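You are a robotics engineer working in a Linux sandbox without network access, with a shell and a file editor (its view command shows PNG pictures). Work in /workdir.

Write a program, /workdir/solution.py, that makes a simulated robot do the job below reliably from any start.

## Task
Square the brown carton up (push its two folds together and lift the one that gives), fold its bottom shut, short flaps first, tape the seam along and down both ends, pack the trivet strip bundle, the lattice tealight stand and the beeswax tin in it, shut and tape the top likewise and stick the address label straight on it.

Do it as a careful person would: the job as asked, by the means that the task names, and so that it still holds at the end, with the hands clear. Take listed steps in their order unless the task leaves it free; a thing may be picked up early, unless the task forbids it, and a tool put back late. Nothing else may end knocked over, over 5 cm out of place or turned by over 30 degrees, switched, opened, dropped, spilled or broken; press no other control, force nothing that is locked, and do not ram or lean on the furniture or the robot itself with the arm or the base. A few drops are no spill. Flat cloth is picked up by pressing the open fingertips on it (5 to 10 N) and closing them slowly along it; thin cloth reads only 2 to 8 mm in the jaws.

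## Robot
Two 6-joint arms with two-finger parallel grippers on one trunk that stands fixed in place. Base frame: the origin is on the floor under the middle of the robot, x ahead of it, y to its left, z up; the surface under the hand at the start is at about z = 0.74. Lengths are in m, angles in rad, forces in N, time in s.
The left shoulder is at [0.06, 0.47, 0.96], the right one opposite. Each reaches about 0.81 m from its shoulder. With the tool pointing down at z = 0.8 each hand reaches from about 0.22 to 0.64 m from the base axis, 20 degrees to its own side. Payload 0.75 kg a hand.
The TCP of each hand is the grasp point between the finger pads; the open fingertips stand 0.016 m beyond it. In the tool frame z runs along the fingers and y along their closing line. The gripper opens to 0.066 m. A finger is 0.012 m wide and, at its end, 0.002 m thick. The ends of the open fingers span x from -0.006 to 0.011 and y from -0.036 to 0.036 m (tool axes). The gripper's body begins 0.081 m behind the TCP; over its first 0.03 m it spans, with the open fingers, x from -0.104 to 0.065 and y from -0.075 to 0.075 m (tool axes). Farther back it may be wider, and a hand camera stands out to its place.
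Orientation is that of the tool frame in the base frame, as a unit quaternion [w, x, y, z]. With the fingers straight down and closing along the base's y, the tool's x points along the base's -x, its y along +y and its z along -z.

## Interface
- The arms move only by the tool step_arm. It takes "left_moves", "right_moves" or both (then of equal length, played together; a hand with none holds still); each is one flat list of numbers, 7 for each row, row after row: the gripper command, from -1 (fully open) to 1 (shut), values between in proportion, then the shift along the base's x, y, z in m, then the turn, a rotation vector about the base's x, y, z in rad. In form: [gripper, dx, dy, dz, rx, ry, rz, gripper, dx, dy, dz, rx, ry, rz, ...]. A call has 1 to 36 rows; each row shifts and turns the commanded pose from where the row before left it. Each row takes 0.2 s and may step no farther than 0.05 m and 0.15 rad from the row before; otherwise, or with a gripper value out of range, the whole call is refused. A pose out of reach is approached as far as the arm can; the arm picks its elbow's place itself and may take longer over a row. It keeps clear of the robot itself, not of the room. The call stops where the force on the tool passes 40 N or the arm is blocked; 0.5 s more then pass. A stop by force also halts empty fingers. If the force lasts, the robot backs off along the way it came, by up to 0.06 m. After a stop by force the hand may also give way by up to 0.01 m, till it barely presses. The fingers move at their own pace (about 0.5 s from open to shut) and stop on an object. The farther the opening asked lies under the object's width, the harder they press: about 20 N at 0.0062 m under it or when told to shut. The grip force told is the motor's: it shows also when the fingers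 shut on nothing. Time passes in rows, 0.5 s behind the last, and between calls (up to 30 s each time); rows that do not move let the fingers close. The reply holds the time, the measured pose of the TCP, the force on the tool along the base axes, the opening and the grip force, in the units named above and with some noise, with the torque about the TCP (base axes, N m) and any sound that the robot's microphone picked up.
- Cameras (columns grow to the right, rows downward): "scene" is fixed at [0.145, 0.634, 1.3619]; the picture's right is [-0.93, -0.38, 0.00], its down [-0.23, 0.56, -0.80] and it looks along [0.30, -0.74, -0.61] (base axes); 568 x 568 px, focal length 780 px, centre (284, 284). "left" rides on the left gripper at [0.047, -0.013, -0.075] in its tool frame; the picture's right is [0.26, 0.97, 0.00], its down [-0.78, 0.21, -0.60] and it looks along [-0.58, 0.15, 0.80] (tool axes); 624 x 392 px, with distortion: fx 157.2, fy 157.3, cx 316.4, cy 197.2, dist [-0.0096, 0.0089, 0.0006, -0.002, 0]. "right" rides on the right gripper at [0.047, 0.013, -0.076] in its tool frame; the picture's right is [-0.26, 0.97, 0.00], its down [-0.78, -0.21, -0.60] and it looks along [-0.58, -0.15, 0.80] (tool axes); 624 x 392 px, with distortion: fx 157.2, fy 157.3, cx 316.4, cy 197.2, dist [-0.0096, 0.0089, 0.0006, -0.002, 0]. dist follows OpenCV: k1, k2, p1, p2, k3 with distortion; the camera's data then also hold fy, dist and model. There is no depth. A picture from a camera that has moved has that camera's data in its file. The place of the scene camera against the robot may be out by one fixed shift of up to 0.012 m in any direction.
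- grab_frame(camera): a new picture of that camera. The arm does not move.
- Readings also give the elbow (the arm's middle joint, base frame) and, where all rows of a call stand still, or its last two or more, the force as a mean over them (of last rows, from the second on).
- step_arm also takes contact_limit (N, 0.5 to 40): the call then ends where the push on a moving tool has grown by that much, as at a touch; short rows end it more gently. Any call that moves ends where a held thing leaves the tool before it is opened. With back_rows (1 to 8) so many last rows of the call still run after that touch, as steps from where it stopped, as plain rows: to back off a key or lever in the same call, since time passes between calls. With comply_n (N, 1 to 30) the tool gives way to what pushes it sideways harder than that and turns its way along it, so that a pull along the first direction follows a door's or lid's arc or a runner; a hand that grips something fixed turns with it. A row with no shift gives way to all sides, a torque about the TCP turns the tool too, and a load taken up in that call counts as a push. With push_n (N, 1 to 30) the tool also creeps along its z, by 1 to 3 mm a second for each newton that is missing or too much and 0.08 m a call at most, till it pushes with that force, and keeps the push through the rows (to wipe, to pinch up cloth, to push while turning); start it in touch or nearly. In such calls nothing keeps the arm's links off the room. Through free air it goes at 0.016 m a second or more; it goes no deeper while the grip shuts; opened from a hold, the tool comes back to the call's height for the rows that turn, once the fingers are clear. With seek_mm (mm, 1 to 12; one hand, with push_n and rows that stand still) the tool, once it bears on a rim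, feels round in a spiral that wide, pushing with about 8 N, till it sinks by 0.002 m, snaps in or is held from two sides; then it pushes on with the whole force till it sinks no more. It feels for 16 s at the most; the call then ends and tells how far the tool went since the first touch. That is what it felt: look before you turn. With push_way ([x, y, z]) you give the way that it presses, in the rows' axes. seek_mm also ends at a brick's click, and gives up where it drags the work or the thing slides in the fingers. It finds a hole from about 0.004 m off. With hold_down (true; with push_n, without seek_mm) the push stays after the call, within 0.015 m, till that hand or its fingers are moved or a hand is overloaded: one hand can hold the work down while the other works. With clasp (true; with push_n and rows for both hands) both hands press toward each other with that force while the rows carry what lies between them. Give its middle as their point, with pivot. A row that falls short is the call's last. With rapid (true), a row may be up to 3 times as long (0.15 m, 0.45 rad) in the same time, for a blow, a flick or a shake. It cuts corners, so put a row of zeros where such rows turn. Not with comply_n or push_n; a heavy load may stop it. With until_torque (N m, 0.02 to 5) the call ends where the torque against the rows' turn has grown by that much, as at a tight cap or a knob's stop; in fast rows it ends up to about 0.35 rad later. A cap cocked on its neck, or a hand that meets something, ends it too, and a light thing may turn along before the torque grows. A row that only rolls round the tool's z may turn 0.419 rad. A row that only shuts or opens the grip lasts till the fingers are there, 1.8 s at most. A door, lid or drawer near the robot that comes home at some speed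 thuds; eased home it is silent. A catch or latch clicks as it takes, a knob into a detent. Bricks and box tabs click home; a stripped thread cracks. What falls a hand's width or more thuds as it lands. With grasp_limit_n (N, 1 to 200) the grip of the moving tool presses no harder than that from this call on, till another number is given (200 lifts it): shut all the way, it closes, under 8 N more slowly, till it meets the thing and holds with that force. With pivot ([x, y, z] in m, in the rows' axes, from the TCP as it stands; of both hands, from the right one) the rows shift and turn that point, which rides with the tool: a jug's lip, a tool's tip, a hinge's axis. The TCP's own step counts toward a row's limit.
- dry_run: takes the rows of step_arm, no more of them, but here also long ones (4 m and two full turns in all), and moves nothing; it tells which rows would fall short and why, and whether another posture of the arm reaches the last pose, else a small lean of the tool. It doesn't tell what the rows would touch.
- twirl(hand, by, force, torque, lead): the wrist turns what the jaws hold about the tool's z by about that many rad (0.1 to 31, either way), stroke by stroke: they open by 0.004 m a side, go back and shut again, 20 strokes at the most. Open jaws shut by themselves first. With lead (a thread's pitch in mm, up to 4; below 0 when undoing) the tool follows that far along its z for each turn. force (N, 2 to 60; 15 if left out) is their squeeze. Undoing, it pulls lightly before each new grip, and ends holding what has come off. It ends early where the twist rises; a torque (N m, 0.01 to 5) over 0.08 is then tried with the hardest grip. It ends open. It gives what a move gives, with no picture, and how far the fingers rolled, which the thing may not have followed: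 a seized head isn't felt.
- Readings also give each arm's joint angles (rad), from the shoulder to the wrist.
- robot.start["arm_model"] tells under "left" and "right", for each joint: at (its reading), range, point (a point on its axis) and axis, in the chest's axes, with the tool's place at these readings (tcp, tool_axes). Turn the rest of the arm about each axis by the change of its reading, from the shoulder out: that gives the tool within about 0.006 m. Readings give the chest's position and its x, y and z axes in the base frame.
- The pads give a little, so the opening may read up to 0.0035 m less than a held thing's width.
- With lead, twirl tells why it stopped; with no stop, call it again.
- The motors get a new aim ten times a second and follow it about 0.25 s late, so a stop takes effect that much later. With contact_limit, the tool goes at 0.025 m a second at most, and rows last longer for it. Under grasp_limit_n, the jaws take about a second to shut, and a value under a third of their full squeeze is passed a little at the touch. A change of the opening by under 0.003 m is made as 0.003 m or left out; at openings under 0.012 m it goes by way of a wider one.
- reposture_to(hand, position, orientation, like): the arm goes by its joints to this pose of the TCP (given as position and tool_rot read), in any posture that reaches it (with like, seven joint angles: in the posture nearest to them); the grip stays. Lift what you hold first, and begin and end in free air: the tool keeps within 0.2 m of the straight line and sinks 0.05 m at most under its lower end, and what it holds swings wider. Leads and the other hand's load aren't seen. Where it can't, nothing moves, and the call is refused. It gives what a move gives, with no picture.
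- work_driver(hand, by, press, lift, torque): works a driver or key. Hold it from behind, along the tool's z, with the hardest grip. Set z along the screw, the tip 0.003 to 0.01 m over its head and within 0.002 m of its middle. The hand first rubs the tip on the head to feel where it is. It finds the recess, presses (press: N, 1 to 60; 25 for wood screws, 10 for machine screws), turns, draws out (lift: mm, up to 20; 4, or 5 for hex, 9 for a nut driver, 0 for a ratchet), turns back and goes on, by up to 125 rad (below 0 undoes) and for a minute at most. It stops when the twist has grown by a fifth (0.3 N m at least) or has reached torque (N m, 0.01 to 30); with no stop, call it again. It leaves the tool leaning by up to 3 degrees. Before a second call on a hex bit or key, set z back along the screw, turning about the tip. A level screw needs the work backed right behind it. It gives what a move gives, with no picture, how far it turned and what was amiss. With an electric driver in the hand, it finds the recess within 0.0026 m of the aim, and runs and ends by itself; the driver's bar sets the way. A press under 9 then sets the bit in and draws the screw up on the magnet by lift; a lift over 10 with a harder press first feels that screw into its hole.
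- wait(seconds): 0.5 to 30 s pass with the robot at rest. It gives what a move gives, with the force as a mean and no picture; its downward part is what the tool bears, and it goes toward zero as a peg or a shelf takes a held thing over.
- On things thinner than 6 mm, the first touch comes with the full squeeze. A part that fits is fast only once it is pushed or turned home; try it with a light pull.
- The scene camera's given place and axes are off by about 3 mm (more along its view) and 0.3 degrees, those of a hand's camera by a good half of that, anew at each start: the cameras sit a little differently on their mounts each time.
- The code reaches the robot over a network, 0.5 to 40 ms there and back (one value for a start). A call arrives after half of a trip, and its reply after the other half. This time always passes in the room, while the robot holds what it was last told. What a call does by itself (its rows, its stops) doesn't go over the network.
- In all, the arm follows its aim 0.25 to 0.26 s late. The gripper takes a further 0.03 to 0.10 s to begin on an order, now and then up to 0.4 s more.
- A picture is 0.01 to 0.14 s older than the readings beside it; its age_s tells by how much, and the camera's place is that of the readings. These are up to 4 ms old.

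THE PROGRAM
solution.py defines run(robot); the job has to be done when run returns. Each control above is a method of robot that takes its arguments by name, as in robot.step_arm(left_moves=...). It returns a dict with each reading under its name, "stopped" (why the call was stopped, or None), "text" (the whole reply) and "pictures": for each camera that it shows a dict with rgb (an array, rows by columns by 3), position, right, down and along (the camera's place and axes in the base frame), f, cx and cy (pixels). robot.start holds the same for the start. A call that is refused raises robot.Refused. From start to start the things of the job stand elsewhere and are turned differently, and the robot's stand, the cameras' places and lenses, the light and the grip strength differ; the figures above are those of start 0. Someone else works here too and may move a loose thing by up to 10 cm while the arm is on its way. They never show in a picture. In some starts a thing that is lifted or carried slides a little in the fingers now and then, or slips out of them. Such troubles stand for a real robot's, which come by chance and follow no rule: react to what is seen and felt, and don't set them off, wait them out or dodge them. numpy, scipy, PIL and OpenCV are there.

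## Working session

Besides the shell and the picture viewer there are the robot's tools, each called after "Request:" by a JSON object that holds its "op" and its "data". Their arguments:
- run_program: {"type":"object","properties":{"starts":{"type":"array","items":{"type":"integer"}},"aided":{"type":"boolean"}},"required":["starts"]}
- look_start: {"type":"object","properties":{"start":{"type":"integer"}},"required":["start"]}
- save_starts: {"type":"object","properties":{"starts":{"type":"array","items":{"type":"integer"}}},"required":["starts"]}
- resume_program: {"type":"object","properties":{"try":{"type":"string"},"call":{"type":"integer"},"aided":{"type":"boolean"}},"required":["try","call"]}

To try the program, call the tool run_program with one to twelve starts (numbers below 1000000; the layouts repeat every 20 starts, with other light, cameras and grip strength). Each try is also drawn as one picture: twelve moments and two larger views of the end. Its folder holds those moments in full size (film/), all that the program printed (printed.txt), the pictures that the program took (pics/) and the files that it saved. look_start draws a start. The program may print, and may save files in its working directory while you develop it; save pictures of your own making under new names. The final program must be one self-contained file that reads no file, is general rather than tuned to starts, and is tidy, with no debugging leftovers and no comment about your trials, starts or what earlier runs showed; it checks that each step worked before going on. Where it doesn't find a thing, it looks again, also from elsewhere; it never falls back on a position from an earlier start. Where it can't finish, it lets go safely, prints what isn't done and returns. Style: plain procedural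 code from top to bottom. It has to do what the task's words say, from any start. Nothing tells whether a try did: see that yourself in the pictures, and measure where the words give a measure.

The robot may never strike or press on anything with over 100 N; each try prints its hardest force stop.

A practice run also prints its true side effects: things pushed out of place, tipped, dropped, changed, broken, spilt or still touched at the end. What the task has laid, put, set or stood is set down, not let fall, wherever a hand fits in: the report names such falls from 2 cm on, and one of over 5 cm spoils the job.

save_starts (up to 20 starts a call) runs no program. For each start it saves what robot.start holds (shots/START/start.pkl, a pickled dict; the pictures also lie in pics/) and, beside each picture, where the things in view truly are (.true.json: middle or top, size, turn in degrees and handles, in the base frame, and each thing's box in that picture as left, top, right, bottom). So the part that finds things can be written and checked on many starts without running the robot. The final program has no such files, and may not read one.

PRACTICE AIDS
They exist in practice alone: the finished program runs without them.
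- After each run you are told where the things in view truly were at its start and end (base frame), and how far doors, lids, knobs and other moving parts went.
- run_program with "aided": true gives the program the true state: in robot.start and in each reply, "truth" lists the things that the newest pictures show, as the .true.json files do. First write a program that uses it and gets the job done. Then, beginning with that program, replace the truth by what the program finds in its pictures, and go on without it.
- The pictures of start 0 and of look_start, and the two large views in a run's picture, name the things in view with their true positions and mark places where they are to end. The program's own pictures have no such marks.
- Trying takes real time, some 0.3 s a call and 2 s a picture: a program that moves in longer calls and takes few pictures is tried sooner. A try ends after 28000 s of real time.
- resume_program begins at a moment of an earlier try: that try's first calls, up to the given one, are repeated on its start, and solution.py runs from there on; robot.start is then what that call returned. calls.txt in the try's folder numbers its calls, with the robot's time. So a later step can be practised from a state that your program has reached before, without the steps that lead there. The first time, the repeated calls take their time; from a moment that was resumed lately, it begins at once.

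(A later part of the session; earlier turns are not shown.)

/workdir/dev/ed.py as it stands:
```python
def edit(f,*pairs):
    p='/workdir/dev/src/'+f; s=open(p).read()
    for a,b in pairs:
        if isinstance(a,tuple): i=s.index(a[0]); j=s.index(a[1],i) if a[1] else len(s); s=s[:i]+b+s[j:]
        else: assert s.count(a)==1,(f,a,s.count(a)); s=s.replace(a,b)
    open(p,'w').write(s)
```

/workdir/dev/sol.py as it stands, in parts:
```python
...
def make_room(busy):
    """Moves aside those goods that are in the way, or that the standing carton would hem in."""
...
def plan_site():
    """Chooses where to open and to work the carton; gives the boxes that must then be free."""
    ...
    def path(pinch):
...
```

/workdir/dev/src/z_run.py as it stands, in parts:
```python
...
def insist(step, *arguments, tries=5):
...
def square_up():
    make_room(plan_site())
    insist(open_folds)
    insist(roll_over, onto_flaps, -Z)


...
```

```bash
cd /workdir && python3 - <<'EOF'
import sys; sys.path.insert(0,'/workdir/dev')
from ed import edit
edit('z_run.py',('    make_room(plan_site())\n','    insist(make_room, plan_site(), tries=3)\n'))
EOF
dev/build; (dev/dsum > /tmp/dsum.txt 2>&1 &) ; cat dev/src/a_geometry.py dev/src/b_arm.py
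```

```text
"""Erects a carton, tapes its bottom, packs three goods, tapes its top and labels it.

The program first calibrates both arms and all cameras on the flat carton. From then on it
fits a model of the carton to the edges in its pictures before and after every step.
Lengths are in m, forces in N, joint angles in rad and all other angles in degrees.
"""
import contextlib
import functools
import itertools

import cv2
import numpy as np
from scipy.ndimage import maximum_filter1d
from scipy.spatial.transform import Rotation

X, Y, Z = np.eye(3)
NIL = np.zeros(3)
TABLE = 0.74


# ---------------------------------------------------------------- geometry

def vec(*values):
    return np.array(values, float)


def unit(v):
    return v / np.linalg.norm(v)


def level(v):
    return v * vec(1, 1, 0)


def cos(angle):
    return np.cos(np.radians(angle))


def sin(angle):
    return np.sin(np.radians(angle))


def wrap(angle, period=360):
    return (angle + period / 2) % period - period / 2


def heading(v):
    return np.degrees(np.arctan2(v[1], v[0]))


def compass(angle):
    return vec(cos(angle), sin(angle), 0)


def rotation(vector):
    return cv2.Rodrigues(np.asarray(vector, float))[0]


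def about(axis, angle):
    return rotation(np.radians(angle) * axis)


def turn_between(a, b):
    """The rotation vector, in rad, that takes the axes a to the axes b."""
    return Rotation.from_matrix(b @ a.T).as_rotvec()


def frame(z, x):
    """Axes with the given z whose x lies as near to the given x as it can."""
    z = unit(z)
    y = unit(np.cross(z, x))
    return np.column_stack([np.cross(y, z), y, z])


def blend(a, b, t):
    """The pose that lies the share t of the way from pose a to pose b."""
    return a[0] + t * (b[0] - a[0]), rotation(t * turn_between(a[1], b[1])) @ a[1]


def shares(n):
    return np.linspace(0, 1, max(int(np.ceil(n)), 1) + 1)[1:]


# ---------------------------------------------------------------- arm model

HANDS = ("left", "right")
SIDE = {"left": 1, "right": -1}
OTHER = {"left": "right", "right": "left"}
SHOULDER = {"left": vec(0.06, 0.47, 0.96), "right": vec(0.06, -0.47, 0.96)}
JOINT_SIGN = {"left": vec(-1, 1, 1, -1, 1, -1), "right": vec(1, 1, 1, 1, 1, 1)}
LINKS = ((Z, NIL), (Y, vec(0.0595, 0, 0.3)), (Y, 0.2 * Z), (Z, 0.1 * Z), (Y, 0.1 * Z), (Z, 0.1 * Z))
LOWEST = vec(-3.0, -1.78, 0.07, -2.98, -1.78, -2.95)
HIGHEST = vec(3.0, 1.19, 3.07, 2.98, 2.15, 2.95)
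STIFFNESS = vec(80, 160, 160, 50, 80, 20)
FRICTION = vec(0.004, 0.0115, 0.009, 0.003, 0.002, 0.005)
SAG = vec(0, -0.0175, -0.009, 0, 0, 0)
HOME = {"left": vec(-0.7, -0.1, 1.75), "right": vec(-0.1, -0.2, 1.85)}
OPEN = 0.066
TIP = 0.016


def chain(hand, q):
    """The tool's pose at the joint angles q, and a point and the axis of each joint."""
    p, R = SHOULDER[hand], np.eye(3)
    points, axes = [], []
    for angle, (axis, link) in zip(q, LINKS):
        points.append(p)
        axes.append(R @ axis)
        R = R @ rotation(angle * axis)
        p = p + R @ link
    return p, R, np.array(points), np.array(axes)


def forward(hand, q):
    return chain(hand, q)[:2]


def jacobian(hand, q):
    p, _, points, axes = chain(hand, q)
    return np.cross(axes, p - points).T


def postures(hand, p, R):
    """The joint angles that reach a pose, one set for each way of bending the wrist."""
    wrist = p - 0.2 * R[:, 2] - SHOULDER[hand]
    upper, offset = np.hypot(0.0595, 0.3), np.arctan2(0.0595, 0.3)
    bend = (wrist @ wrist - upper ** 2 - 0.09) / (0.6 * upper)
    if abs(bend) > 0.95:
        return []
    bend = np.arccos(bend)
    q1 = np.arctan2(wrist[1], wrist[0])
    q2 = np.arccos(unit(wrist)[2]) - np.arctan2(0.3 * np.sin(bend), upper + 0.3 * np.cos(bend))
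    M = (rotation(q1 * Z) @ rotation((q2 + bend) * Y)).T @ R
    return [vec(q1, q2 - offset, bend + offset, np.arctan2(s * M[1, 2], s * M[0, 2]),
                s * np.arccos(np.clip(M[2, 2], -1, 1)), np.arctan2(s * M[2, 1], -s * M[2, 0]))
            for s in (1, -1)]


def inverse(hand, p, R, near):
    """The joint angles for a pose that carry on from the posture near, or None."""
    found = [q for q in postures(hand, p, R) if q[4] * near[4] >= 0]
    return near + wrap(found[0] - near, 2 * np.pi) if found else None


def drawn_to_reach(hand, p, R):
    """A pose, brought nearer to the shoulder if the arm is too short for it."""
    wrist = p - 0.2 * R[:, 2] - SHOULDER[hand]
    return p - max(np.linalg.norm(wrist) - 0.597, 0) * unit(wrist), R


def leeway(hand, poses, q):
    """How far the joints stay from their limits along the poses, from the posture q on."""
    least = np.inf
    for p, R, *_ in poses:
        q = inverse(hand, p, R, q)
        if q is None:
            return -np.inf
        least = min(least, *(q - LOWEST), *(HIGHEST - q), abs(q[4]) - 0.1)
    return least


def best_posture(hand, poses):
    """The posture at the first pose that serves best for all of them, with its merit."""
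    rated = [(min(leeway(hand, poses, q), 0.3) + 0.02 * np.sign(q[4]), q)
             for q in postures(hand, *poses[0][:2])]
    return max(rated, key=lambda r: r[0], default=(-np.inf, None))


def tip_at(point, R):
    """The pose that puts the ends of the fingers at a point."""
    return point - TIP * R[:, 2], R


def touching(point, inward, side, lean):
    """The pose that sets the open fingertips on a face, with the camera toward one side.

    A positive lean takes the wrist toward that side too.
    """
    R = frame(cos(lean) * inward - sin(lean) * side, side)
    return point - R @ vec(np.clip(0.0025 + 0.001 * lean, -0.006, 0.011), 0, TIP), R


# ---------------------------------------------------------------- moving
# An aim is (position, axes, opening, push); what is left out or None stays as it is, except
# that the push goes back to zero. Aims are true poses: the joints' zero errors, sag and
# friction are made up for, and a push is made by commanding the soft joints past the aim.

LINK = {}
ARM = {}
GUN = {}


def call(name, **arguments):
    try:
        reply = getattr(LINK["robot"], name)(**arguments)
    except LINK["robot"].Refused as refusal:
        raise RuntimeError(f"the robot refused a call ({refusal})") from refusal
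    if "left_position" in reply:
        LINK["reading"] = reply
    return reply


def read_pose(hand):
    w, x, y, z = LINK["reading"][hand + "_tool_rot"]
    return vec(*LINK["reading"][hand + "_position"]), Rotation.from_quat([x, y, z, w]).as_matrix()


def read_joints(hand):
    q = np.delete(LINK["reading"][hand + "_joint angles"], 2) * JOINT_SIGN[hand]
    J = jacobian(hand, q)
    error = read_pose(hand)[0] - forward(hand, q)[0]
    return q + J.T @ np.linalg.solve(J @ J.T + 1e-3 * np.eye(3), error)


def joints(hand):
    return read_joints(hand) + BELIEF["x"][ZERO[hand]]


def pose(hand):
    return forward(hand, joints(hand))


def fingertips(hand):
    p, R = pose(hand)
    return p + TIP * R[:, 2]


def lag(hand):
    """How far the hand is from its aim."""
    return pose(hand)[0] - ARM[hand]["p"]


def opening(hand):
    return LINK["reading"][hand + "_finger_gap"]


def allowed(hand, q):
    zero = BELIEF["x"][ZERO[hand]]
    return np.clip(q, LOWEST + zero, HIGHEST + zero)


def adopt(hand):
    """Takes the place where the hand has come to rest as its aim."""
    p, R = pose(hand)
    ARM[hand].update(p=p, R=R, q=joints(hand), push=NIL, way=np.zeros(6), sent=read_pose(hand))


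def send(commands, **options):
    """Plays lists of commanded (position, axes, opening), cut into rows that are allowed."""
    rows = {hand: [] for hand in commands}
    for step in zip(*commands.values()):
        ends = [(ARM[hand]["sent"], end) for hand, end in zip(commands, step)]
        count = max(max(np.linalg.norm(b[0] - a[0]) / 0.049,
                        np.linalg.norm(turn_between(a[1], b[1])) / 0.148) for a, b in ends)
        count = len(shares(count))
        for hand, (a, b) in zip(commands, ends):
            row = [1 - 2 * b[2] / OPEN, *(b[0] - a[0]) / count, *turn_between(a[1], b[1]) / count]
            rows[hand] += [row] * count
            ARM[hand]["sent"] = b[:2]
    for first in range(0, len(rows[hand]), 36):
        moves = {h + "_moves": np.ravel(r[first:first + 36]).tolist() for h, r in rows.items()}
        reply = call("step_arm", **moves, **options)
        if reply["stopped"] or "out of reach" in reply["text"] or "would meet" in reply["text"]:
            for hand in commands:
                adopt(hand)
            raise RuntimeError(f"a move was cut short ({reply['stopped'] or 'no room'})")
    return reply


def off_deck(p, R, gap):
    """A pose, shifted ahead if the robot would refuse it for meeting its own deck."""
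    points = hand_points(gap) @ R.T + p - DECK[0] - DECK[2] - vec(0.007, 0, 0.004)
    return p - points[points[:, 2] < 0, 0].min(initial=0) * X, R, gap


def command(hand):
    """The pose to command so that the hand truly gets to its aim and pushes as wanted."""
    arm = ARM[hand]
    stretch = np.linalg.norm(level(chain(hand, arm["q"])[2][2:].mean(0) - SHOULDER[hand]))
    lost = (SAG + FRICTION * arm["way"]) * vec(1, stretch / 0.36, 1, 1, 1, 1)
    bent = jacobian(hand, arm["q"]).T @ arm["push"] / STIFFNESS
    q = arm["q"] - BELIEF["x"][ZERO[hand]] + arm["bias"] + lost + bent
    return off_deck(*forward(hand, np.clip(q, LOWEST - 0.025, HIGHEST + 0.025)), arm["gap"])


def follow(paths, free=True, **options):
    """Plays lists of (joint angles, opening, push). In free air the arms' sag is learnt."""
    count = max(map(len, paths.values()))
    before = {hand: joints(hand) for hand in paths}
    commands = {hand: [] for hand in paths}
    for hand, path in paths.items():
        arm = ARM[hand]
        for q, gap, push in path + path[-1:] * (count - len(path)):
            arm.update(way=np.clip(arm["way"] + (q - arm["q"]) / 0.002, -1, 1), q=q, gap=gap, push=push)
            commands[hand].append(command(hand))
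        arm["p"], arm["R"] = forward(hand, q)
    reply = send(commands, **options)
    for hand in paths:
        arm, q = ARM[hand], joints(hand)
        if free and not arm["push"].any():
            moved = np.abs(q - before[hand]) > 0.004
            arm["bias"] = arm["bias"] + 0.5 * np.clip(arm["q"] - q, -0.02, 0.02) * moved
    return reply


def complete(hand, aim):
    arm = ARM[hand]
    given = itertools.zip_longest(aim, (arm["p"], arm["R"], arm["gap"], NIL))
    return tuple(usual if value is None else value for value, usual in given)


def play(paths, **options):
    """Moves the hands through lists of aims, one row for each; one just out of reach is approached."""
    steps = {hand: [] for hand in paths}
    for hand, aims in paths.items():
        q = ARM[hand]["q"]
        for p, R, gap, push in (complete(hand, aim) for aim in aims):
            near = drawn_to_reach(hand, p, R)
            q = inverse(hand, *near, q)
            if q is None or np.abs(allowed(hand, q) - q).max() > 0.15 or np.linalg.norm(near[0] - p) > 0.03:
                raise RuntimeError(f"the {hand} hand cannot reach {p.round(2)}")
            steps[hand].append((allowed(hand, q), gap, push))
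    return follow(steps, **options)


def go(aims, step=0.03, still=0, **options):
    """Moves the hands in straight lines, by at most step a row, then rests for some rows."""
    ends = {hand: (complete(hand, (None, None, None, ARM[hand]["push"])), complete(hand, aim))
            for hand, aim in aims.items()}
    count = max(max(np.linalg.norm(b[0] - a[0]) / step, np.linalg.norm(b[3] - a[3]) / 5,
                    np.linalg.norm(turn_between(a[1], b[1])) / 0.12) for a, b in ends.values())
    times = [*shares(count)] + [1] * still
    return play({hand: [(*blend(a, b, t), b[2], a[3] + t * (b[3] - a[3])) for t in times]
                 for hand, (a, b) in ends.items()}, **options)


def shift(offsets, **options):
    return go({hand: (ARM[hand]["p"] + offset,) for hand, offset in offsets.items()}, **options)


def both(aim, *arguments, **named):
    return {hand: aim(hand, *arguments, **named) for hand in HANDS}


def settle(*hands, within=0.001, weights=1):
    """Takes out what is left of the hands' errors in free air."""
    for _ in range(3):
        commands = {}
        for hand in hands:
            arm = ARM[hand]
            error = (arm["p"] - pose(hand)[0]) * weights
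            if np.abs(error).max() > within:
                J = jacobian(hand, arm["q"])[:, :3]
                change = np.r_[J.T @ np.linalg.solve(J @ J.T + 1e-3 * np.eye(3), error), NIL]
                change *= np.abs(change) > 0.001
                way = np.where(change, np.sign(change), arm["way"])
                arm.update(bias=arm["bias"] + change - 0.15 * FRICTION * (way - arm["way"]), way=way)
                commands[hand] = [command(hand)]
        if not commands:
            return
        send(commands)


def softness(hand, way):
    """How far the hand gives along a way, in m/N."""
    return np.sum((way @ jacobian(hand, ARM[hand]["q"])) ** 2 / STIFFNESS)


def reposture(hand, q):
    """Sends a hand in free air to a posture close by, which also renews its commanded pose."""
    arm = ARM[hand]
    arm.update(q=q, push=NIL, way=np.zeros(6))
    arm["p"], arm["R"] = forward(hand, q)
    arm["sent"] = p, R = command(hand)[:2]
    call("reposture_to", hand=hand, position=p.tolist(),
         orientation=np.roll(Rotation.from_matrix(R).as_quat(), 1).tolist(),
         like=np.insert(q * JOINT_SIGN[hand], 2, 0).tolist())


def swing(goals, gaps=None, pace=0.14):
    """Moves the arms by their joints through lists of postures."""
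    paths = {}
    for hand, stops in goals.items():
        gap = (gaps or {}).get(hand, ARM[hand]["gap"])
        paths[hand] = [(a + t * (b - a), gap, NIL) for a, b in zip([ARM[hand]["q"]] + stops, stops)
                       for t in shares(np.abs((b - a) * vec(1.5, 1.5, 1.5, 1, 1, 1)).max() / pace)]
    follow(paths)


def at_home(hand, q):
    return np.r_[HOME[hand], q[3:]]


def travel(goals, gaps=None, pace=0.14):
    """Takes the arms to new postures by way of their high places, where the wrists turn."""
    stops = {hand: [at_home(hand, ARM[hand]["q"])] for hand in goals}
    for hand, q in goals.items():
        if q[4] * ARM[hand]["q"][4] < 0:
            straight = at_home(hand, (q + ARM[hand]["q"]) / 2)
            straight[4] = -0.2 * np.sign(q[4])
            swing({hand: stops[hand] + [straight]}, pace=pace)
            reposture(hand, straight * vec(1, 1, 1, 1, -1, 1))
            stops[hand] = []
    swing({hand: stops[hand] + [at_home(hand, q), q] for hand, q in goals.items()}, gaps, pace)


def reach(plans, **options):
    """Travels to the first aim of each hand's plan, in a posture that suits the whole plan."""
    goals = {}
    for hand, aims in plans.items():
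        merit, q = best_posture(hand, [drawn_to_reach(hand, *aim[:2]) for aim in aims])
        if merit < -0.12:
            raise RuntimeError(f"the {hand} hand cannot work at {aims[0][0].round(2)}")
        goals[hand] = allowed(hand, q)
    travel(goals, {hand: complete(hand, aims[0])[2] for hand, aims in plans.items()}, **options)


def go_home(*hands):
    swing({hand: [at_home(hand, ARM[hand]["q"])] for hand in hands})


def stand_back(hand):
    """Swings a hand aside, to leave the middle of the table to the other one."""
    home = at_home(hand, ARM[hand]["q"])
    if abs(ARM[hand]["q"][0]) > 0.05:
        swing({hand: [home, np.r_[0, home[1:]]]})
```

```bash
cd /workdir && cat dev/src/f_carton.py dev/src/g_flaps.py
```

```text
# ---------------------------------------------------------------- erecting the carton

SITE = {}
USUAL_SPOT = vec(0.32, -0.17, 0)
ON_FLAPS = TABLE + HINGE[0] + FLAP
ON_BOTTOM = TABLE + LID
CLASP_GAP, CLASP_SHIFT, CLASP_FORCE = 0.032, 0.048, 11


def outward(R, hand):
    """The direction out of that end of the carton which is nearer to a hand."""
    return R[:, 0] * np.sign(R[1, 0]) * SIDE[hand]


def fold_tool(R, hand):
    return frame(-cos(38) * Z - sin(38) * outward(R, hand), -X)


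def clasp_aim(hand, p, R, grip, back=0.0, force=0.0):
    """Open fingertips on an end wall. The grip is (place, camera's side, lean) in the carton's axes."""
    out, side = outward(R, hand), R @ grip[1]
    lean = grip[2] + np.clip(np.degrees(SIDE[hand] * side[1]), -8, 8)
    return *touching(p + R @ grip[0] + (END + back) * out, -out, side, lean), CLASP_GAP, -force * out


def away(R):
    """The level direction across the carton, away from the robot."""
    return unit(np.cross(outward(R, "left"), Z))


def roll_path(p, R, rising, end, offset, camera, lean=0):
    """The carton's poses, each with its grip, as it is lifted, rolled a quarter and set down."""
    turn = wrap(90 - heading(R[:, 0]), 180)
    path = [(p, R, (offset @ R, camera @ R, 0))]
    for t in np.linspace(0, 1, 16):
        axes = about(Z, t * turn) @ about(np.cross(rising, Z), 90 * t) @ R
        path.append((level(p + t * (end - p)) + 0.9 * Z, axes, (offset @ R, camera @ R, t * lean)))
    return path + [(end, *path[-1][1:])]


def onto_flaps(p, R, corner, spot):
    middle = level(p + CLASP_SHIFT / np.tan(np.radians(corner)) * R[:, 0]) + (TABLE + FLANK) * Z
    return roll_path(middle, R, -R[:, 2], spot + ON_FLAPS * Z, CLASP_SHIFT * Z, R[:, 2])


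def onto_side(p, R, _, spot):
    return roll_path(p, R, away(R), spot + (TABLE + FLANK) * Z, CLASP_SHIFT * away(R), -Z)


def onto_bottom(p, R, _, spot):
    return roll_path(p, R, R[:, 2], spot + ON_BOTTOM * Z, CLASP_SHIFT * Z + 0.033 * R[:, 2], -R[:, 2], -12)


def drag_path(hand, p, R, goal, turn, alone=False):
    """The aims of fingertips that press on the flat carton as it slides to a goal and turns."""
    spot, side, gap = NIL, -away(R), OPEN
    if not alone:
        side, gap = outward(R, hand), 0.03
        spot = (0.155 if hand == "left" else 0.085) * side
        spot += np.clip(0.28 - (p + spot)[0], -0.035, 0.04) * away(R)
    return [(*touching(level(p + t * (goal - p)) + about(Z, t * turn) @ spot + (TABLE + 0.009) * Z,
                       -Z, about(Z, t * turn) @ side, 14 if hand == "left" else 0), gap) for t in np.linspace(0, 1, 15)]


def plan_site():
    """Chooses where to open and to work the carton; gives the boxes that must then be free."""
    p, R, _, _ = carton()
    fixed = obstacles("carton", *GOODS)
    goods = [outline(body(name, *THING[name])) for name in GOODS]

    def clasps(*steps):
        return [(hand, *clasp_aim(hand, *step, back)[:2])
                for step in steps for hand in HANDS for back in (0, 0.02)]

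    def opening_needs(place, turn):
        axes = lying(90 * np.sign(R[1, 0]) + turn)
        poses = clasps(onto_flaps(place - WIDTH / 2 * axes[:, 0], axes, 90, place)[0])
        poses += [(hand, *tip_at(place + TABLE * Z + far * outward(axes, hand), fold_tool(axes, hand)))
                  for hand in HANDS for far in (0.175, 0.195)]
        poses.append(("left", *drag_path("left", place, R, place + vec(0.01, -0.01, 0), 0)[-1][:2]))
        bent = place - 0.12 * axes[:, 0] + (TABLE + 0.053) * Z
        there = place + p[2] * Z
        slid = [blend(a, b, t) for a, b in (((p, R), (there, R)), ((there, R), (there, axes)), ((p, R), (there, axes)))
                for t in (0.5, 1)]
        return poses, [*zip(*carton_boxes(bent, axes, 135, np.zeros(8)))] + [
            (*step, vec(LENGTH + WIDTH, 0.01, 2 * (HINGE[0] + FLAP)) / 2) for step in slid]

    def working_needs(place, _):
        first = onto_side(place + ON_FLAPS * Z, frame(-Z, Y), 90, place)
        second = onto_bottom(*first[-1][:2], 90, place)
        sizes = [(yaw, vec(2 * END + 0.03, 2 * FLANK + 0.01, 0.1)) for yaw in range(0, 180, 20)]
        sizes.append((90, vec(2 * END + 0.01, 2 * (HINGE[0] + FLAP) + 0.01, 0.1)))
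        return clasps(first[0], first[-1], second[0], second[-1]), [
            box for spot in (place, USUAL_SPOT) for yaw, size in sizes
            for box in moved([block(NIL, size)], spot + TABLE * Z, about(Z, yaw))]

    def best(needs, usual, shifts, turns):
        rated = []
        for x, y, turn in itertools.product((0.32, 0.31), usual + shifts, turns):
            poses, boxes = needs(vec(x, y, 0), turn)
            room = min(hand_room(*aim, fixed) if postures(hand, *aim) else -1 for hand, *aim in poses)
            boxes += [box for _, *aim in poses for box in moved(hand_boxes(CLASP_GAP), *aim)]
            in_the_way = sum(clearance(points, as_boxes(boxes)) < 0.005 for points in goods)
            cost = (400 * max(0.006 - room, 0) + 0.8 * in_the_way
                    + 12 * abs(y - usual) + 30 * (0.32 - x) + 0.15 * abs(turn))
            rated.append((cost, (vec(x, y, 0), turn), boxes))
        return min(rated, key=lambda r: r[0])[1:]

    (SITE["spot"], _), working = best(working_needs, USUAL_SPOT[1], np.arange(-0.01, 0.07, 0.01), [0])
    SITE["flat"], unfolding = best(opening_needs, -0.21, np.arange(-0.04, 0.17, 0.02), (0, -8))
    return as_boxes(working + unfolding)


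def drag():
    """Slides the flat carton under the fingertips to where it is to be opened; turning it takes both hands."""
    goal, slant = SITE["flat"]
    for attempt in range(6):
        p, R, _, _ = carton()
        turn = wrap(90 + slant - heading(R[:, 0]), 180)
        if np.abs(level(p) - goal).max() < 0.008 + 0.001 * attempt and abs(turn) < 3 + attempt:
            return
        paths = both(drag_path, p, R, goal, turn)
        if abs(turn) < 3 or best_posture("left", paths["left"])[0] < 0:
            paths, turn = {"right": drag_path("right", p, R, goal, 0, alone=True)}, 0
            go_home("left")
        reach({hand: [(*overhead(hand, *aims[0][:2]), OPEN)] + aims for hand, aims in paths.items()})
        look(*paths, slide=0.003)
        if np.linalg.norm(carton()[0] - p) > 0.01:
            continue
        go({hand: (aims[0][0] + 0.015 * Z, *aims[0][1:]) for hand, aims in paths.items()})
        go({hand: (*aims[0], -3 * Z) for hand, aims in paths.items()}, step=0.006, free=False)
        felt = {hand: lag(hand) * Z for hand in paths}
        play({hand: [(point + felt[hand], *rest, -8 * Z) for point, *rest in aims[:1] + aims]
              for hand, aims in paths.items()}, free=False)
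        went = level(np.mean([lag(hand) for hand in paths], axis=0))
        shift(dict.fromkeys(paths, 0.01 * Z), step=0.006, free=False)
        go({hand: (*overhead(hand, *aims[-1][:2]), OPEN) for hand, aims in paths.items()})
        expect(goal + went + p[2] * Z, about(Z, turn) @ R)
        look(*paths, slide=0.012, yaw=5)
    raise RuntimeError("the flat carton would not slide into place")


def open_folds():
    """Pushes the two folds together, lifts the one that gives and bends it well past square."""
    def beside(hand, back, z, push=NIL):
        return *tip_at(level(carton()[0]) + (0.175 + back) * outward(carton()[1], hand) + z * Z, tools[hand]), 0, push

    def squeeze(back, force, lift=0.0):
        return {anchor: beside(anchor, back, height[anchor], force * u - 1.5 * Z),
                lifter: beside(lifter, back - 0.002, height[lifter] + lift, -force * u)}

    def arc(angle):
        return start + WIDTH * ((cos(angle) - cos(7)) * u + (sin(angle) - sin(7)) * Z)

    drag()
    p, R, _, _ = carton()
    u = unit(level(R[:, 0]))
    anchor, lifter = HANDS if u[1] < 0 else HANDS[::-1]
    tools = {hand: fold_tool(R, hand) for hand in HANDS}
    reach({hand: [(*beside(hand, 0.04, TABLE + 0.13)[:2], OPEN), beside(hand, 0, TABLE)] for hand in HANDS})
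    look(slide=0.002, yaw=0.5)
    if np.linalg.norm(carton()[0] - p) > 0.015:
        raise RuntimeError("the flat carton has been moved")
    for up in (0.034, 0.022, 0.011):
        go(both(beside, 0.018, TABLE + up))
    go(both(beside, 0.015, TABLE - 0.003, -2.5 * Z), step=0.005, free=False)
    touch = {hand: fingertips(hand)[2] for hand in HANDS}
    height = {anchor: touch[anchor] + 0.001, lifter: touch[lifter] + 0.006}
    for _ in range(7):
        go(both(beside, 0.016, TABLE + 0.02), step=0.01, free=False)
        go(squeeze(0.016, 0), step=0.005, free=False)
        go(squeeze(0.001, 2), step=0.004, free=False)
        too_high = {anchor: max(fingertips(anchor)[2] - touch[anchor] - 0.001, 0),
                    lifter: fingertips(lifter)[2] - touch[lifter] - 0.006}
        print('   height',[(h,((fingertips(h)[2]-touch[h])*1000).round(1),round(touch[h],4),LINK['reading'][h+'_force'][2]) for h in HANDS])
        if max(map(abs, too_high.values())) < 0.0009:
            break
        height = {hand: height[hand] - 0.8 * too_high[hand] for hand in HANDS}
    for force, lift in ((10, 0), (14, 0.012)):
        go(squeeze(0.001, force, lift), step=0.004, still=2 * (lift > 0))
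        print('   fold',force,[(h,((fingertips(h)[2]-touch[h])*1000).round(1),((pose(h)[0]-ARM[h]['p'])@u*1000).round(1)) for h in HANDS])
    base, start = pose(anchor)[0], pose(lifter)[0]
    if (base - ARM[anchor]["p"] - start + ARM[lifter]["p"]) @ u > 0.02:
        raise RuntimeError("the fingers slid off the fold")
    for angle, force in ((12, 10), (20, 7), (35, 5), (50, 4), (65, 3), (80, 3)):
        push = force * unit(arc(angle) - base)
        go({anchor: (base, None, None, push - 4 * Z), lifter: (arc(angle), None, None, -push)}, step=0.008)
        print('   arc',angle,[(h,((pose(h)[0]-ARM[h]['p'])*1000).round(0)) for h in HANDS])
    go({lifter: (arc(88), None, None, -u - 7 * Z)}, step=0.008)
    go({anchor: (base - 0.03 * u + 0.03 * Z,)})
    go({anchor: (base - 0.12 * u + 0.2 * Z, None, OPEN)})
    play({lifter: [(arc(angle), None, None, -u - np.interp(angle, (100, 120), (7, 4)) * Z) for angle in range(90, 136, 3)]})
    call("wait", seconds=3)
    play({lifter: [(arc(angle) + 0.015 * Z,) for angle in np.arange(130, 74, -5)]}, free=False)
    go({lifter: (ARM[lifter]["p"] + 0.06 * u + 0.08 * Z, None, OPEN)}, step=0.02)
    expect(level(p) - WIDTH / 2 * (1 - cos(83)) * u + (TABLE + CARD + WIDTH / 2 * sin(83)) * Z, corner=83)
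    look(unless=(p, R, 2), slide=0.01, yaw=3, corner=5, rise=0.001, flaps=dict.fromkeys(range(8), 1))


def roll_over(plan, top):
    """Clasps the carton by its ends and rolls it as a plan says, so that its top faces the given way."""
    def aims(step, back=0.0, force=0.0, up=0.0):
        return {hand: clasp_aim(hand, step[0] + up * Z, *step[1:], back + felt[hand], force) for hand in HANDS}

    if carton()[1][:, 2] @ top > 0.7:
        return
    felt = dict.fromkeys(HANDS, 0)
    path = plan(*carton()[:3], SITE["spot"])
    reach({hand: [(*aims(path[0], 0.07, up=0.1)[hand][:2], OPEN)] + [aims(step)[hand] for step in path] for hand in HANDS})
    go({hand: (*aim[:2], OPEN) for hand, aim in aims(path[0], 0.06, up=0.05).items()})
    look(slide=0.002, yaw=0.5, corner=0.5)
    path = plan(*carton()[:3], SITE["spot"])
    go(aims(path[0], 0.025, up=0.03))
    go(aims(path[0], 0.02))
    settle(*HANDS, within=0.002)
    go(aims(path[0], -0.008), step=0.006, free=False)
    felt = {hand: (pose(hand)[0] - ARM[hand]["p"]) @ outward(path[0][1], hand) - 0.008 for hand in HANDS}
    print('   felt',felt)
    go(aims(path[0], force=CLASP_FORCE))
    go(aims(path[1], force=CLASP_FORCE), step=0.015)
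    play({hand: [aims(step, force=CLASP_FORCE)[hand] for step in path[2:-1]] for hand in HANDS})
    print('   held',[(h,((pose(h)[0]-ARM[h]['p'])*1000).round(0)) for h in HANDS])
    before = carton()
    expect(*path[-1][:2])
    go(aims(path[-1], force=CLASP_FORCE, up=0.015), step=0.015)
    go(aims(path[-1], force=CLASP_FORCE, up=-0.003), step=0.005)
    go(aims(path[-1], 0.02), step=0.01, free=False)
    go(aims(path[-1], 0.025, up=0.03))
    go({hand: (*aim[:2], OPEN) for hand, aim in aims(path[-1], 0.08, up=0.1).items()})
    look(unless=before, slide=0.008, yaw=3, corner=4, rise=0.001, flaps=dict.fromkeys(range(8), 1.5))


# ---------------------------------------------------------------- folding the flaps

def hinge(flap):
    """The middle of a flap's hinge and the way out of its wall."""
    p, R, corner, _ = carton()
    middles, axes, _ = carton_boxes(p, R, corner, np.zeros(8))
    return middles[flap + 4] - FLAP / 2 * axes[flap + 4][:, 1], unit(level(axes[flap + 4][:, 2]))


def upper_flap(way):
    """The number of the flap that stands on the wall which faces that way."""
    return max(upper_flaps(), key=lambda flap: hinge(flap)[1] @ way)


def short_flaps():
    return {hand: upper_flap(SIDE[hand] * Y) for hand in HANDS}


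def long_flaps():
    return {hand: upper_flap(-SIDE[hand] * X) for hand in HANDS}


def on_flap(flap, angle, radius):
    """A point in a flap that is bent by an angle, and the way out of its outer face."""
    middle, out = hinge(flap)
    return middle + radius * (cos(angle) * Z - sin(angle) * out), cos(angle) * out + sin(angle) * Z


def approach(plan, back=0.08, **doubts):
    """Brings the open hands behind the first poses of their plans, and looks at the carton."""
    plans = {}
    for hand in HANDS:
        aims = plan(hand)
        p, R = aims[0][:2]
        far = next((far for far in np.arange(back, 0, -0.01) if postures(hand, p - (far + 0.01) * R[:, 2], R)), 0)
        plans[hand] = [(p - far * R[:, 2], R, OPEN), *aims]
    reach(plans)
    look(**doubts)


def check_flaps(flaps, low, high):
    angles = carton()[3][list(flaps)]
    if angles.min() < low or angles.max() > high:
        raise RuntimeError(f"flaps rest at {angles.round()} degrees, not between {low} and {high}")


def start_short_flaps():
    """Bends the short flaps with the near corners held between the fingers, so the tube stays square."""
    def aim(hand, angle, back=0.0):
        R = carton()[1]
        out, across = outward(R, hand), away(R)
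        ahead = sin(35) * across - cos(35) * out
        corner = hinge(long_flaps()["left"])[0] + END * out + 0.002 * across - CARD * Z
        point = corner + 0.05 * (cos(angle) * Z - sin(angle) * out) + 0.016 * (cos(35) * across - sin(35) * out)
        return *touching(point - back * ahead, ahead, -Z, -60), 0.032

    approach(lambda hand: [aim(hand, 0, 0.03), aim(hand, 90)], slide=0.002, yaw=0.5, corner=0.5)
    go(both(aim, 0, 0.025))
    settle(*HANDS, within=0.002)
    angles = [*range(0, 91, 6), *range(80, 19, -10)]
    play({hand: [aim(hand, 0, back) for back in (0.016, 0.008)] + [aim(hand, a) for a in angles] for hand in HANDS},
         free=False)
    go(both(aim, 15, 0.04), step=0.01)
    expect(flaps=dict.fromkeys(short_flaps().values(), 43))
    doubt(0.006, 2, 3, dict.fromkeys(short_flaps().values(), 5))


def crease_short_flaps():
    """Presses the short flaps far into the carton and holds them there, so that they stay down."""
    def aim(hand, angle, up=0.003, force=0.0):
        flap = short_flaps()[hand]
        point, normal = on_flap(flap, angle, 0.042)
        side = SIDE[hand] * away(carton()[1])
        R = frame(-Z - np.interp(angle, (60, 130), (0.7, 0.3)) * hinge(flap)[1], side)
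        return *tip_at(point - 0.012 * side + up * Z, R), 0, -force * normal

    approach(lambda hand: [aim(hand, 0, 0.04), aim(hand, 90), aim(hand, 140)], 0.03, slide=0.001)
    first = min(carton()[3][flap] for flap in short_flaps().values()) - 20
    go(both(aim, first, 0.04))
    go(both(aim, first))
    settle(*HANDS, within=0.002)
    play({hand: [aim(hand, a, force=np.interp(a, (first + 15, 100), (0, 5))) for a in np.linspace(first, 138, 16)]
          for hand in HANDS}, free=False)
    print('   short',[(ARM[h]['push'].round(1),((pose(h)[0]-ARM[h]['p'])*1000).round(0)) for h in HANDS])
    go(both(aim, 138, -0.001, 7))
    print('   short',[(ARM[h]['push'].round(1),((pose(h)[0]-ARM[h]['p'])*1000).round(0)) for h in HANDS])
    call("wait", seconds=30)
    play({hand: [aim(hand, a, 0.006, (a - 80) / 18) for a in (125, 110, 95, 80)] + [aim(hand, 40, 0.06)]
          for hand in HANDS}, free=False)
    go({hand: (*aim(hand, 40, 0.08)[:2], OPEN) for hand in HANDS})
    expect(flaps=dict.fromkeys(short_flaps().values(), 84))
    look(corner=2, flaps=dict.fromkeys(short_flaps().values(), 4))
    check_flaps(short_flaps().values(), 77, 110)


def turn_carton(flap):
    """Turns the carton clockwise till a flap faces left, with two corners caged between the fingers."""
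    def to_go():
        return wrap(90 - heading(hinge(flap)[1]))

    def there():
        return abs(to_go()) < 7 and np.linalg.norm(level(carton()[0]) - goal) < 0.012

    def aim(hand, t, back=0.0, up=0.0):
        p, R, corner, _ = carton()
        ahead = (t - 1) * to_go()
        out = compass(90 * SIDE[hand] - 45 + ahead)
        fold = max(folds(corner) @ (about(Z, t * to_go()) @ R).T, key=lambda fold: fold @ out)
        lean = sin(40) * compass(95 + ahead / 3) + cos(40) * Z if hand == "left" else sin(20) * out + cos(20) * Z
        tool = frame(-lean, out)
        point = p + t * level(goal - p) + level(fold) + (0.01 + back - 0.024 * np.hypot(*tool[:2, 1])) * out
        return *tip_at(point + (0.029 + up - 0.024 * abs(tool[2, 1])) * Z - 0.0025 * tool[:, 0], tool), 0.048

    goal = SITE["spot"] + 0.015 * X * (flap % 2 == 0)
    for _ in range(3):
        if there():
            return
        approach(lambda hand: [aim(hand, 0, 0.016, 0.04)] + [aim(hand, t) for t in np.linspace(0, 1, 8)], slide=0.001)
        go(both(aim, 0, 0.016, 0.04))
        settle(*HANDS, within=0.002)
        go(both(aim, 0, 0.012), step=0.015)
        play({hand: [aim(hand, 0, 0.006)] + [aim(hand, t) for t in np.linspace(0, 1.02, 24)] + [aim(hand, 1, 0.012)]
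              for hand in HANDS}, free=False)
        go(both(aim, 1, 0.025, 0.05))
        go({hand: (*aim(hand, 1, 0.045, 0.08)[:2], OPEN) for hand in HANDS})
        expect(goal + carton()[0][2] * Z, about(Z, to_go()) @ carton()[1])
        look(slide=0.006, yaw=4, corner=1)
    if not there():
        raise RuntimeError("the carton would not turn")


def crease_long_flaps():
    """Pushes the long flaps, which now face the arms, past the short ones and presses them flat."""
    def aim(hand, angle, back=0.0, up=0.0, force=0.0):
        flap = upper_flap(SIDE[hand] * Y)
        point, normal = on_flap(flap, angle, np.interp(angle, (0, 45, 70), (0.045, 0.052, 0.044)))
        R = frame(-Z - hinge(flap)[1], Z)
        return point + (0.002 + back) * normal + up * Z - R @ vec(0.004, 0, TIP), R, OPEN, -force * normal

    def bent():
        flap = upper_flap(Y)
        height = np.mean([fingertips(hand)[2] for hand in HANDS]) - hinge(flap)[0][2]
        apart = (fingertips("left") - fingertips("right")) @ hinge(flap)[1]
        return np.degrees(np.arctan2(FLANK + 0.003 - apart / 2, height))

    approach(lambda hand: [aim(hand, 0, 0.025), aim(hand, 96)], slide=0.001)
    first = min(carton()[3][upper_flaps()[:2]])
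    go(both(aim, first, 0.018))
    settle(*HANDS, within=0.002)
    for angle in np.linspace(first, 45, 9):
        go(both(aim, angle, force=np.interp(angle, (first, first + 15), (0, 5))), step=0.005, free=False)
        print('   long',round(angle),round(bent()),[((pose(h)[0]-ARM[h]['p'])*1000).round(0) for h in HANDS])
    for force in range(7, 20, 2):
        if bent() > 35:
            break
        go(both(aim, 45, force=force), still=2)
        print('   force',force,round(bent()),[((pose(h)[0]-ARM[h]['p'])*1000).round(0) for h in HANDS])
    for angle in (55,70,85,96):
        go(both(aim, angle, force=5), step=0.01)
        print('   long',angle,round(bent()),[((pose(h)[0]-ARM[h]['p'])*1000).round(0) for h in HANDS])
    if bent() < 78:
        raise RuntimeError("the long flaps would not go down")
    call("wait", seconds=20)
    play({hand: [aim(hand, a, up=0.008) for a in (85, 70, 55, 40)] + [aim(hand, 30, 0.02, 0.04)] for hand in HANDS}, free=False)
    expect(flaps=dict(zip(upper_flaps(), (52, 52, 86, 86))))
    doubt(0.008, 3, 2, dict.fromkeys(upper_flaps(), 4))
```

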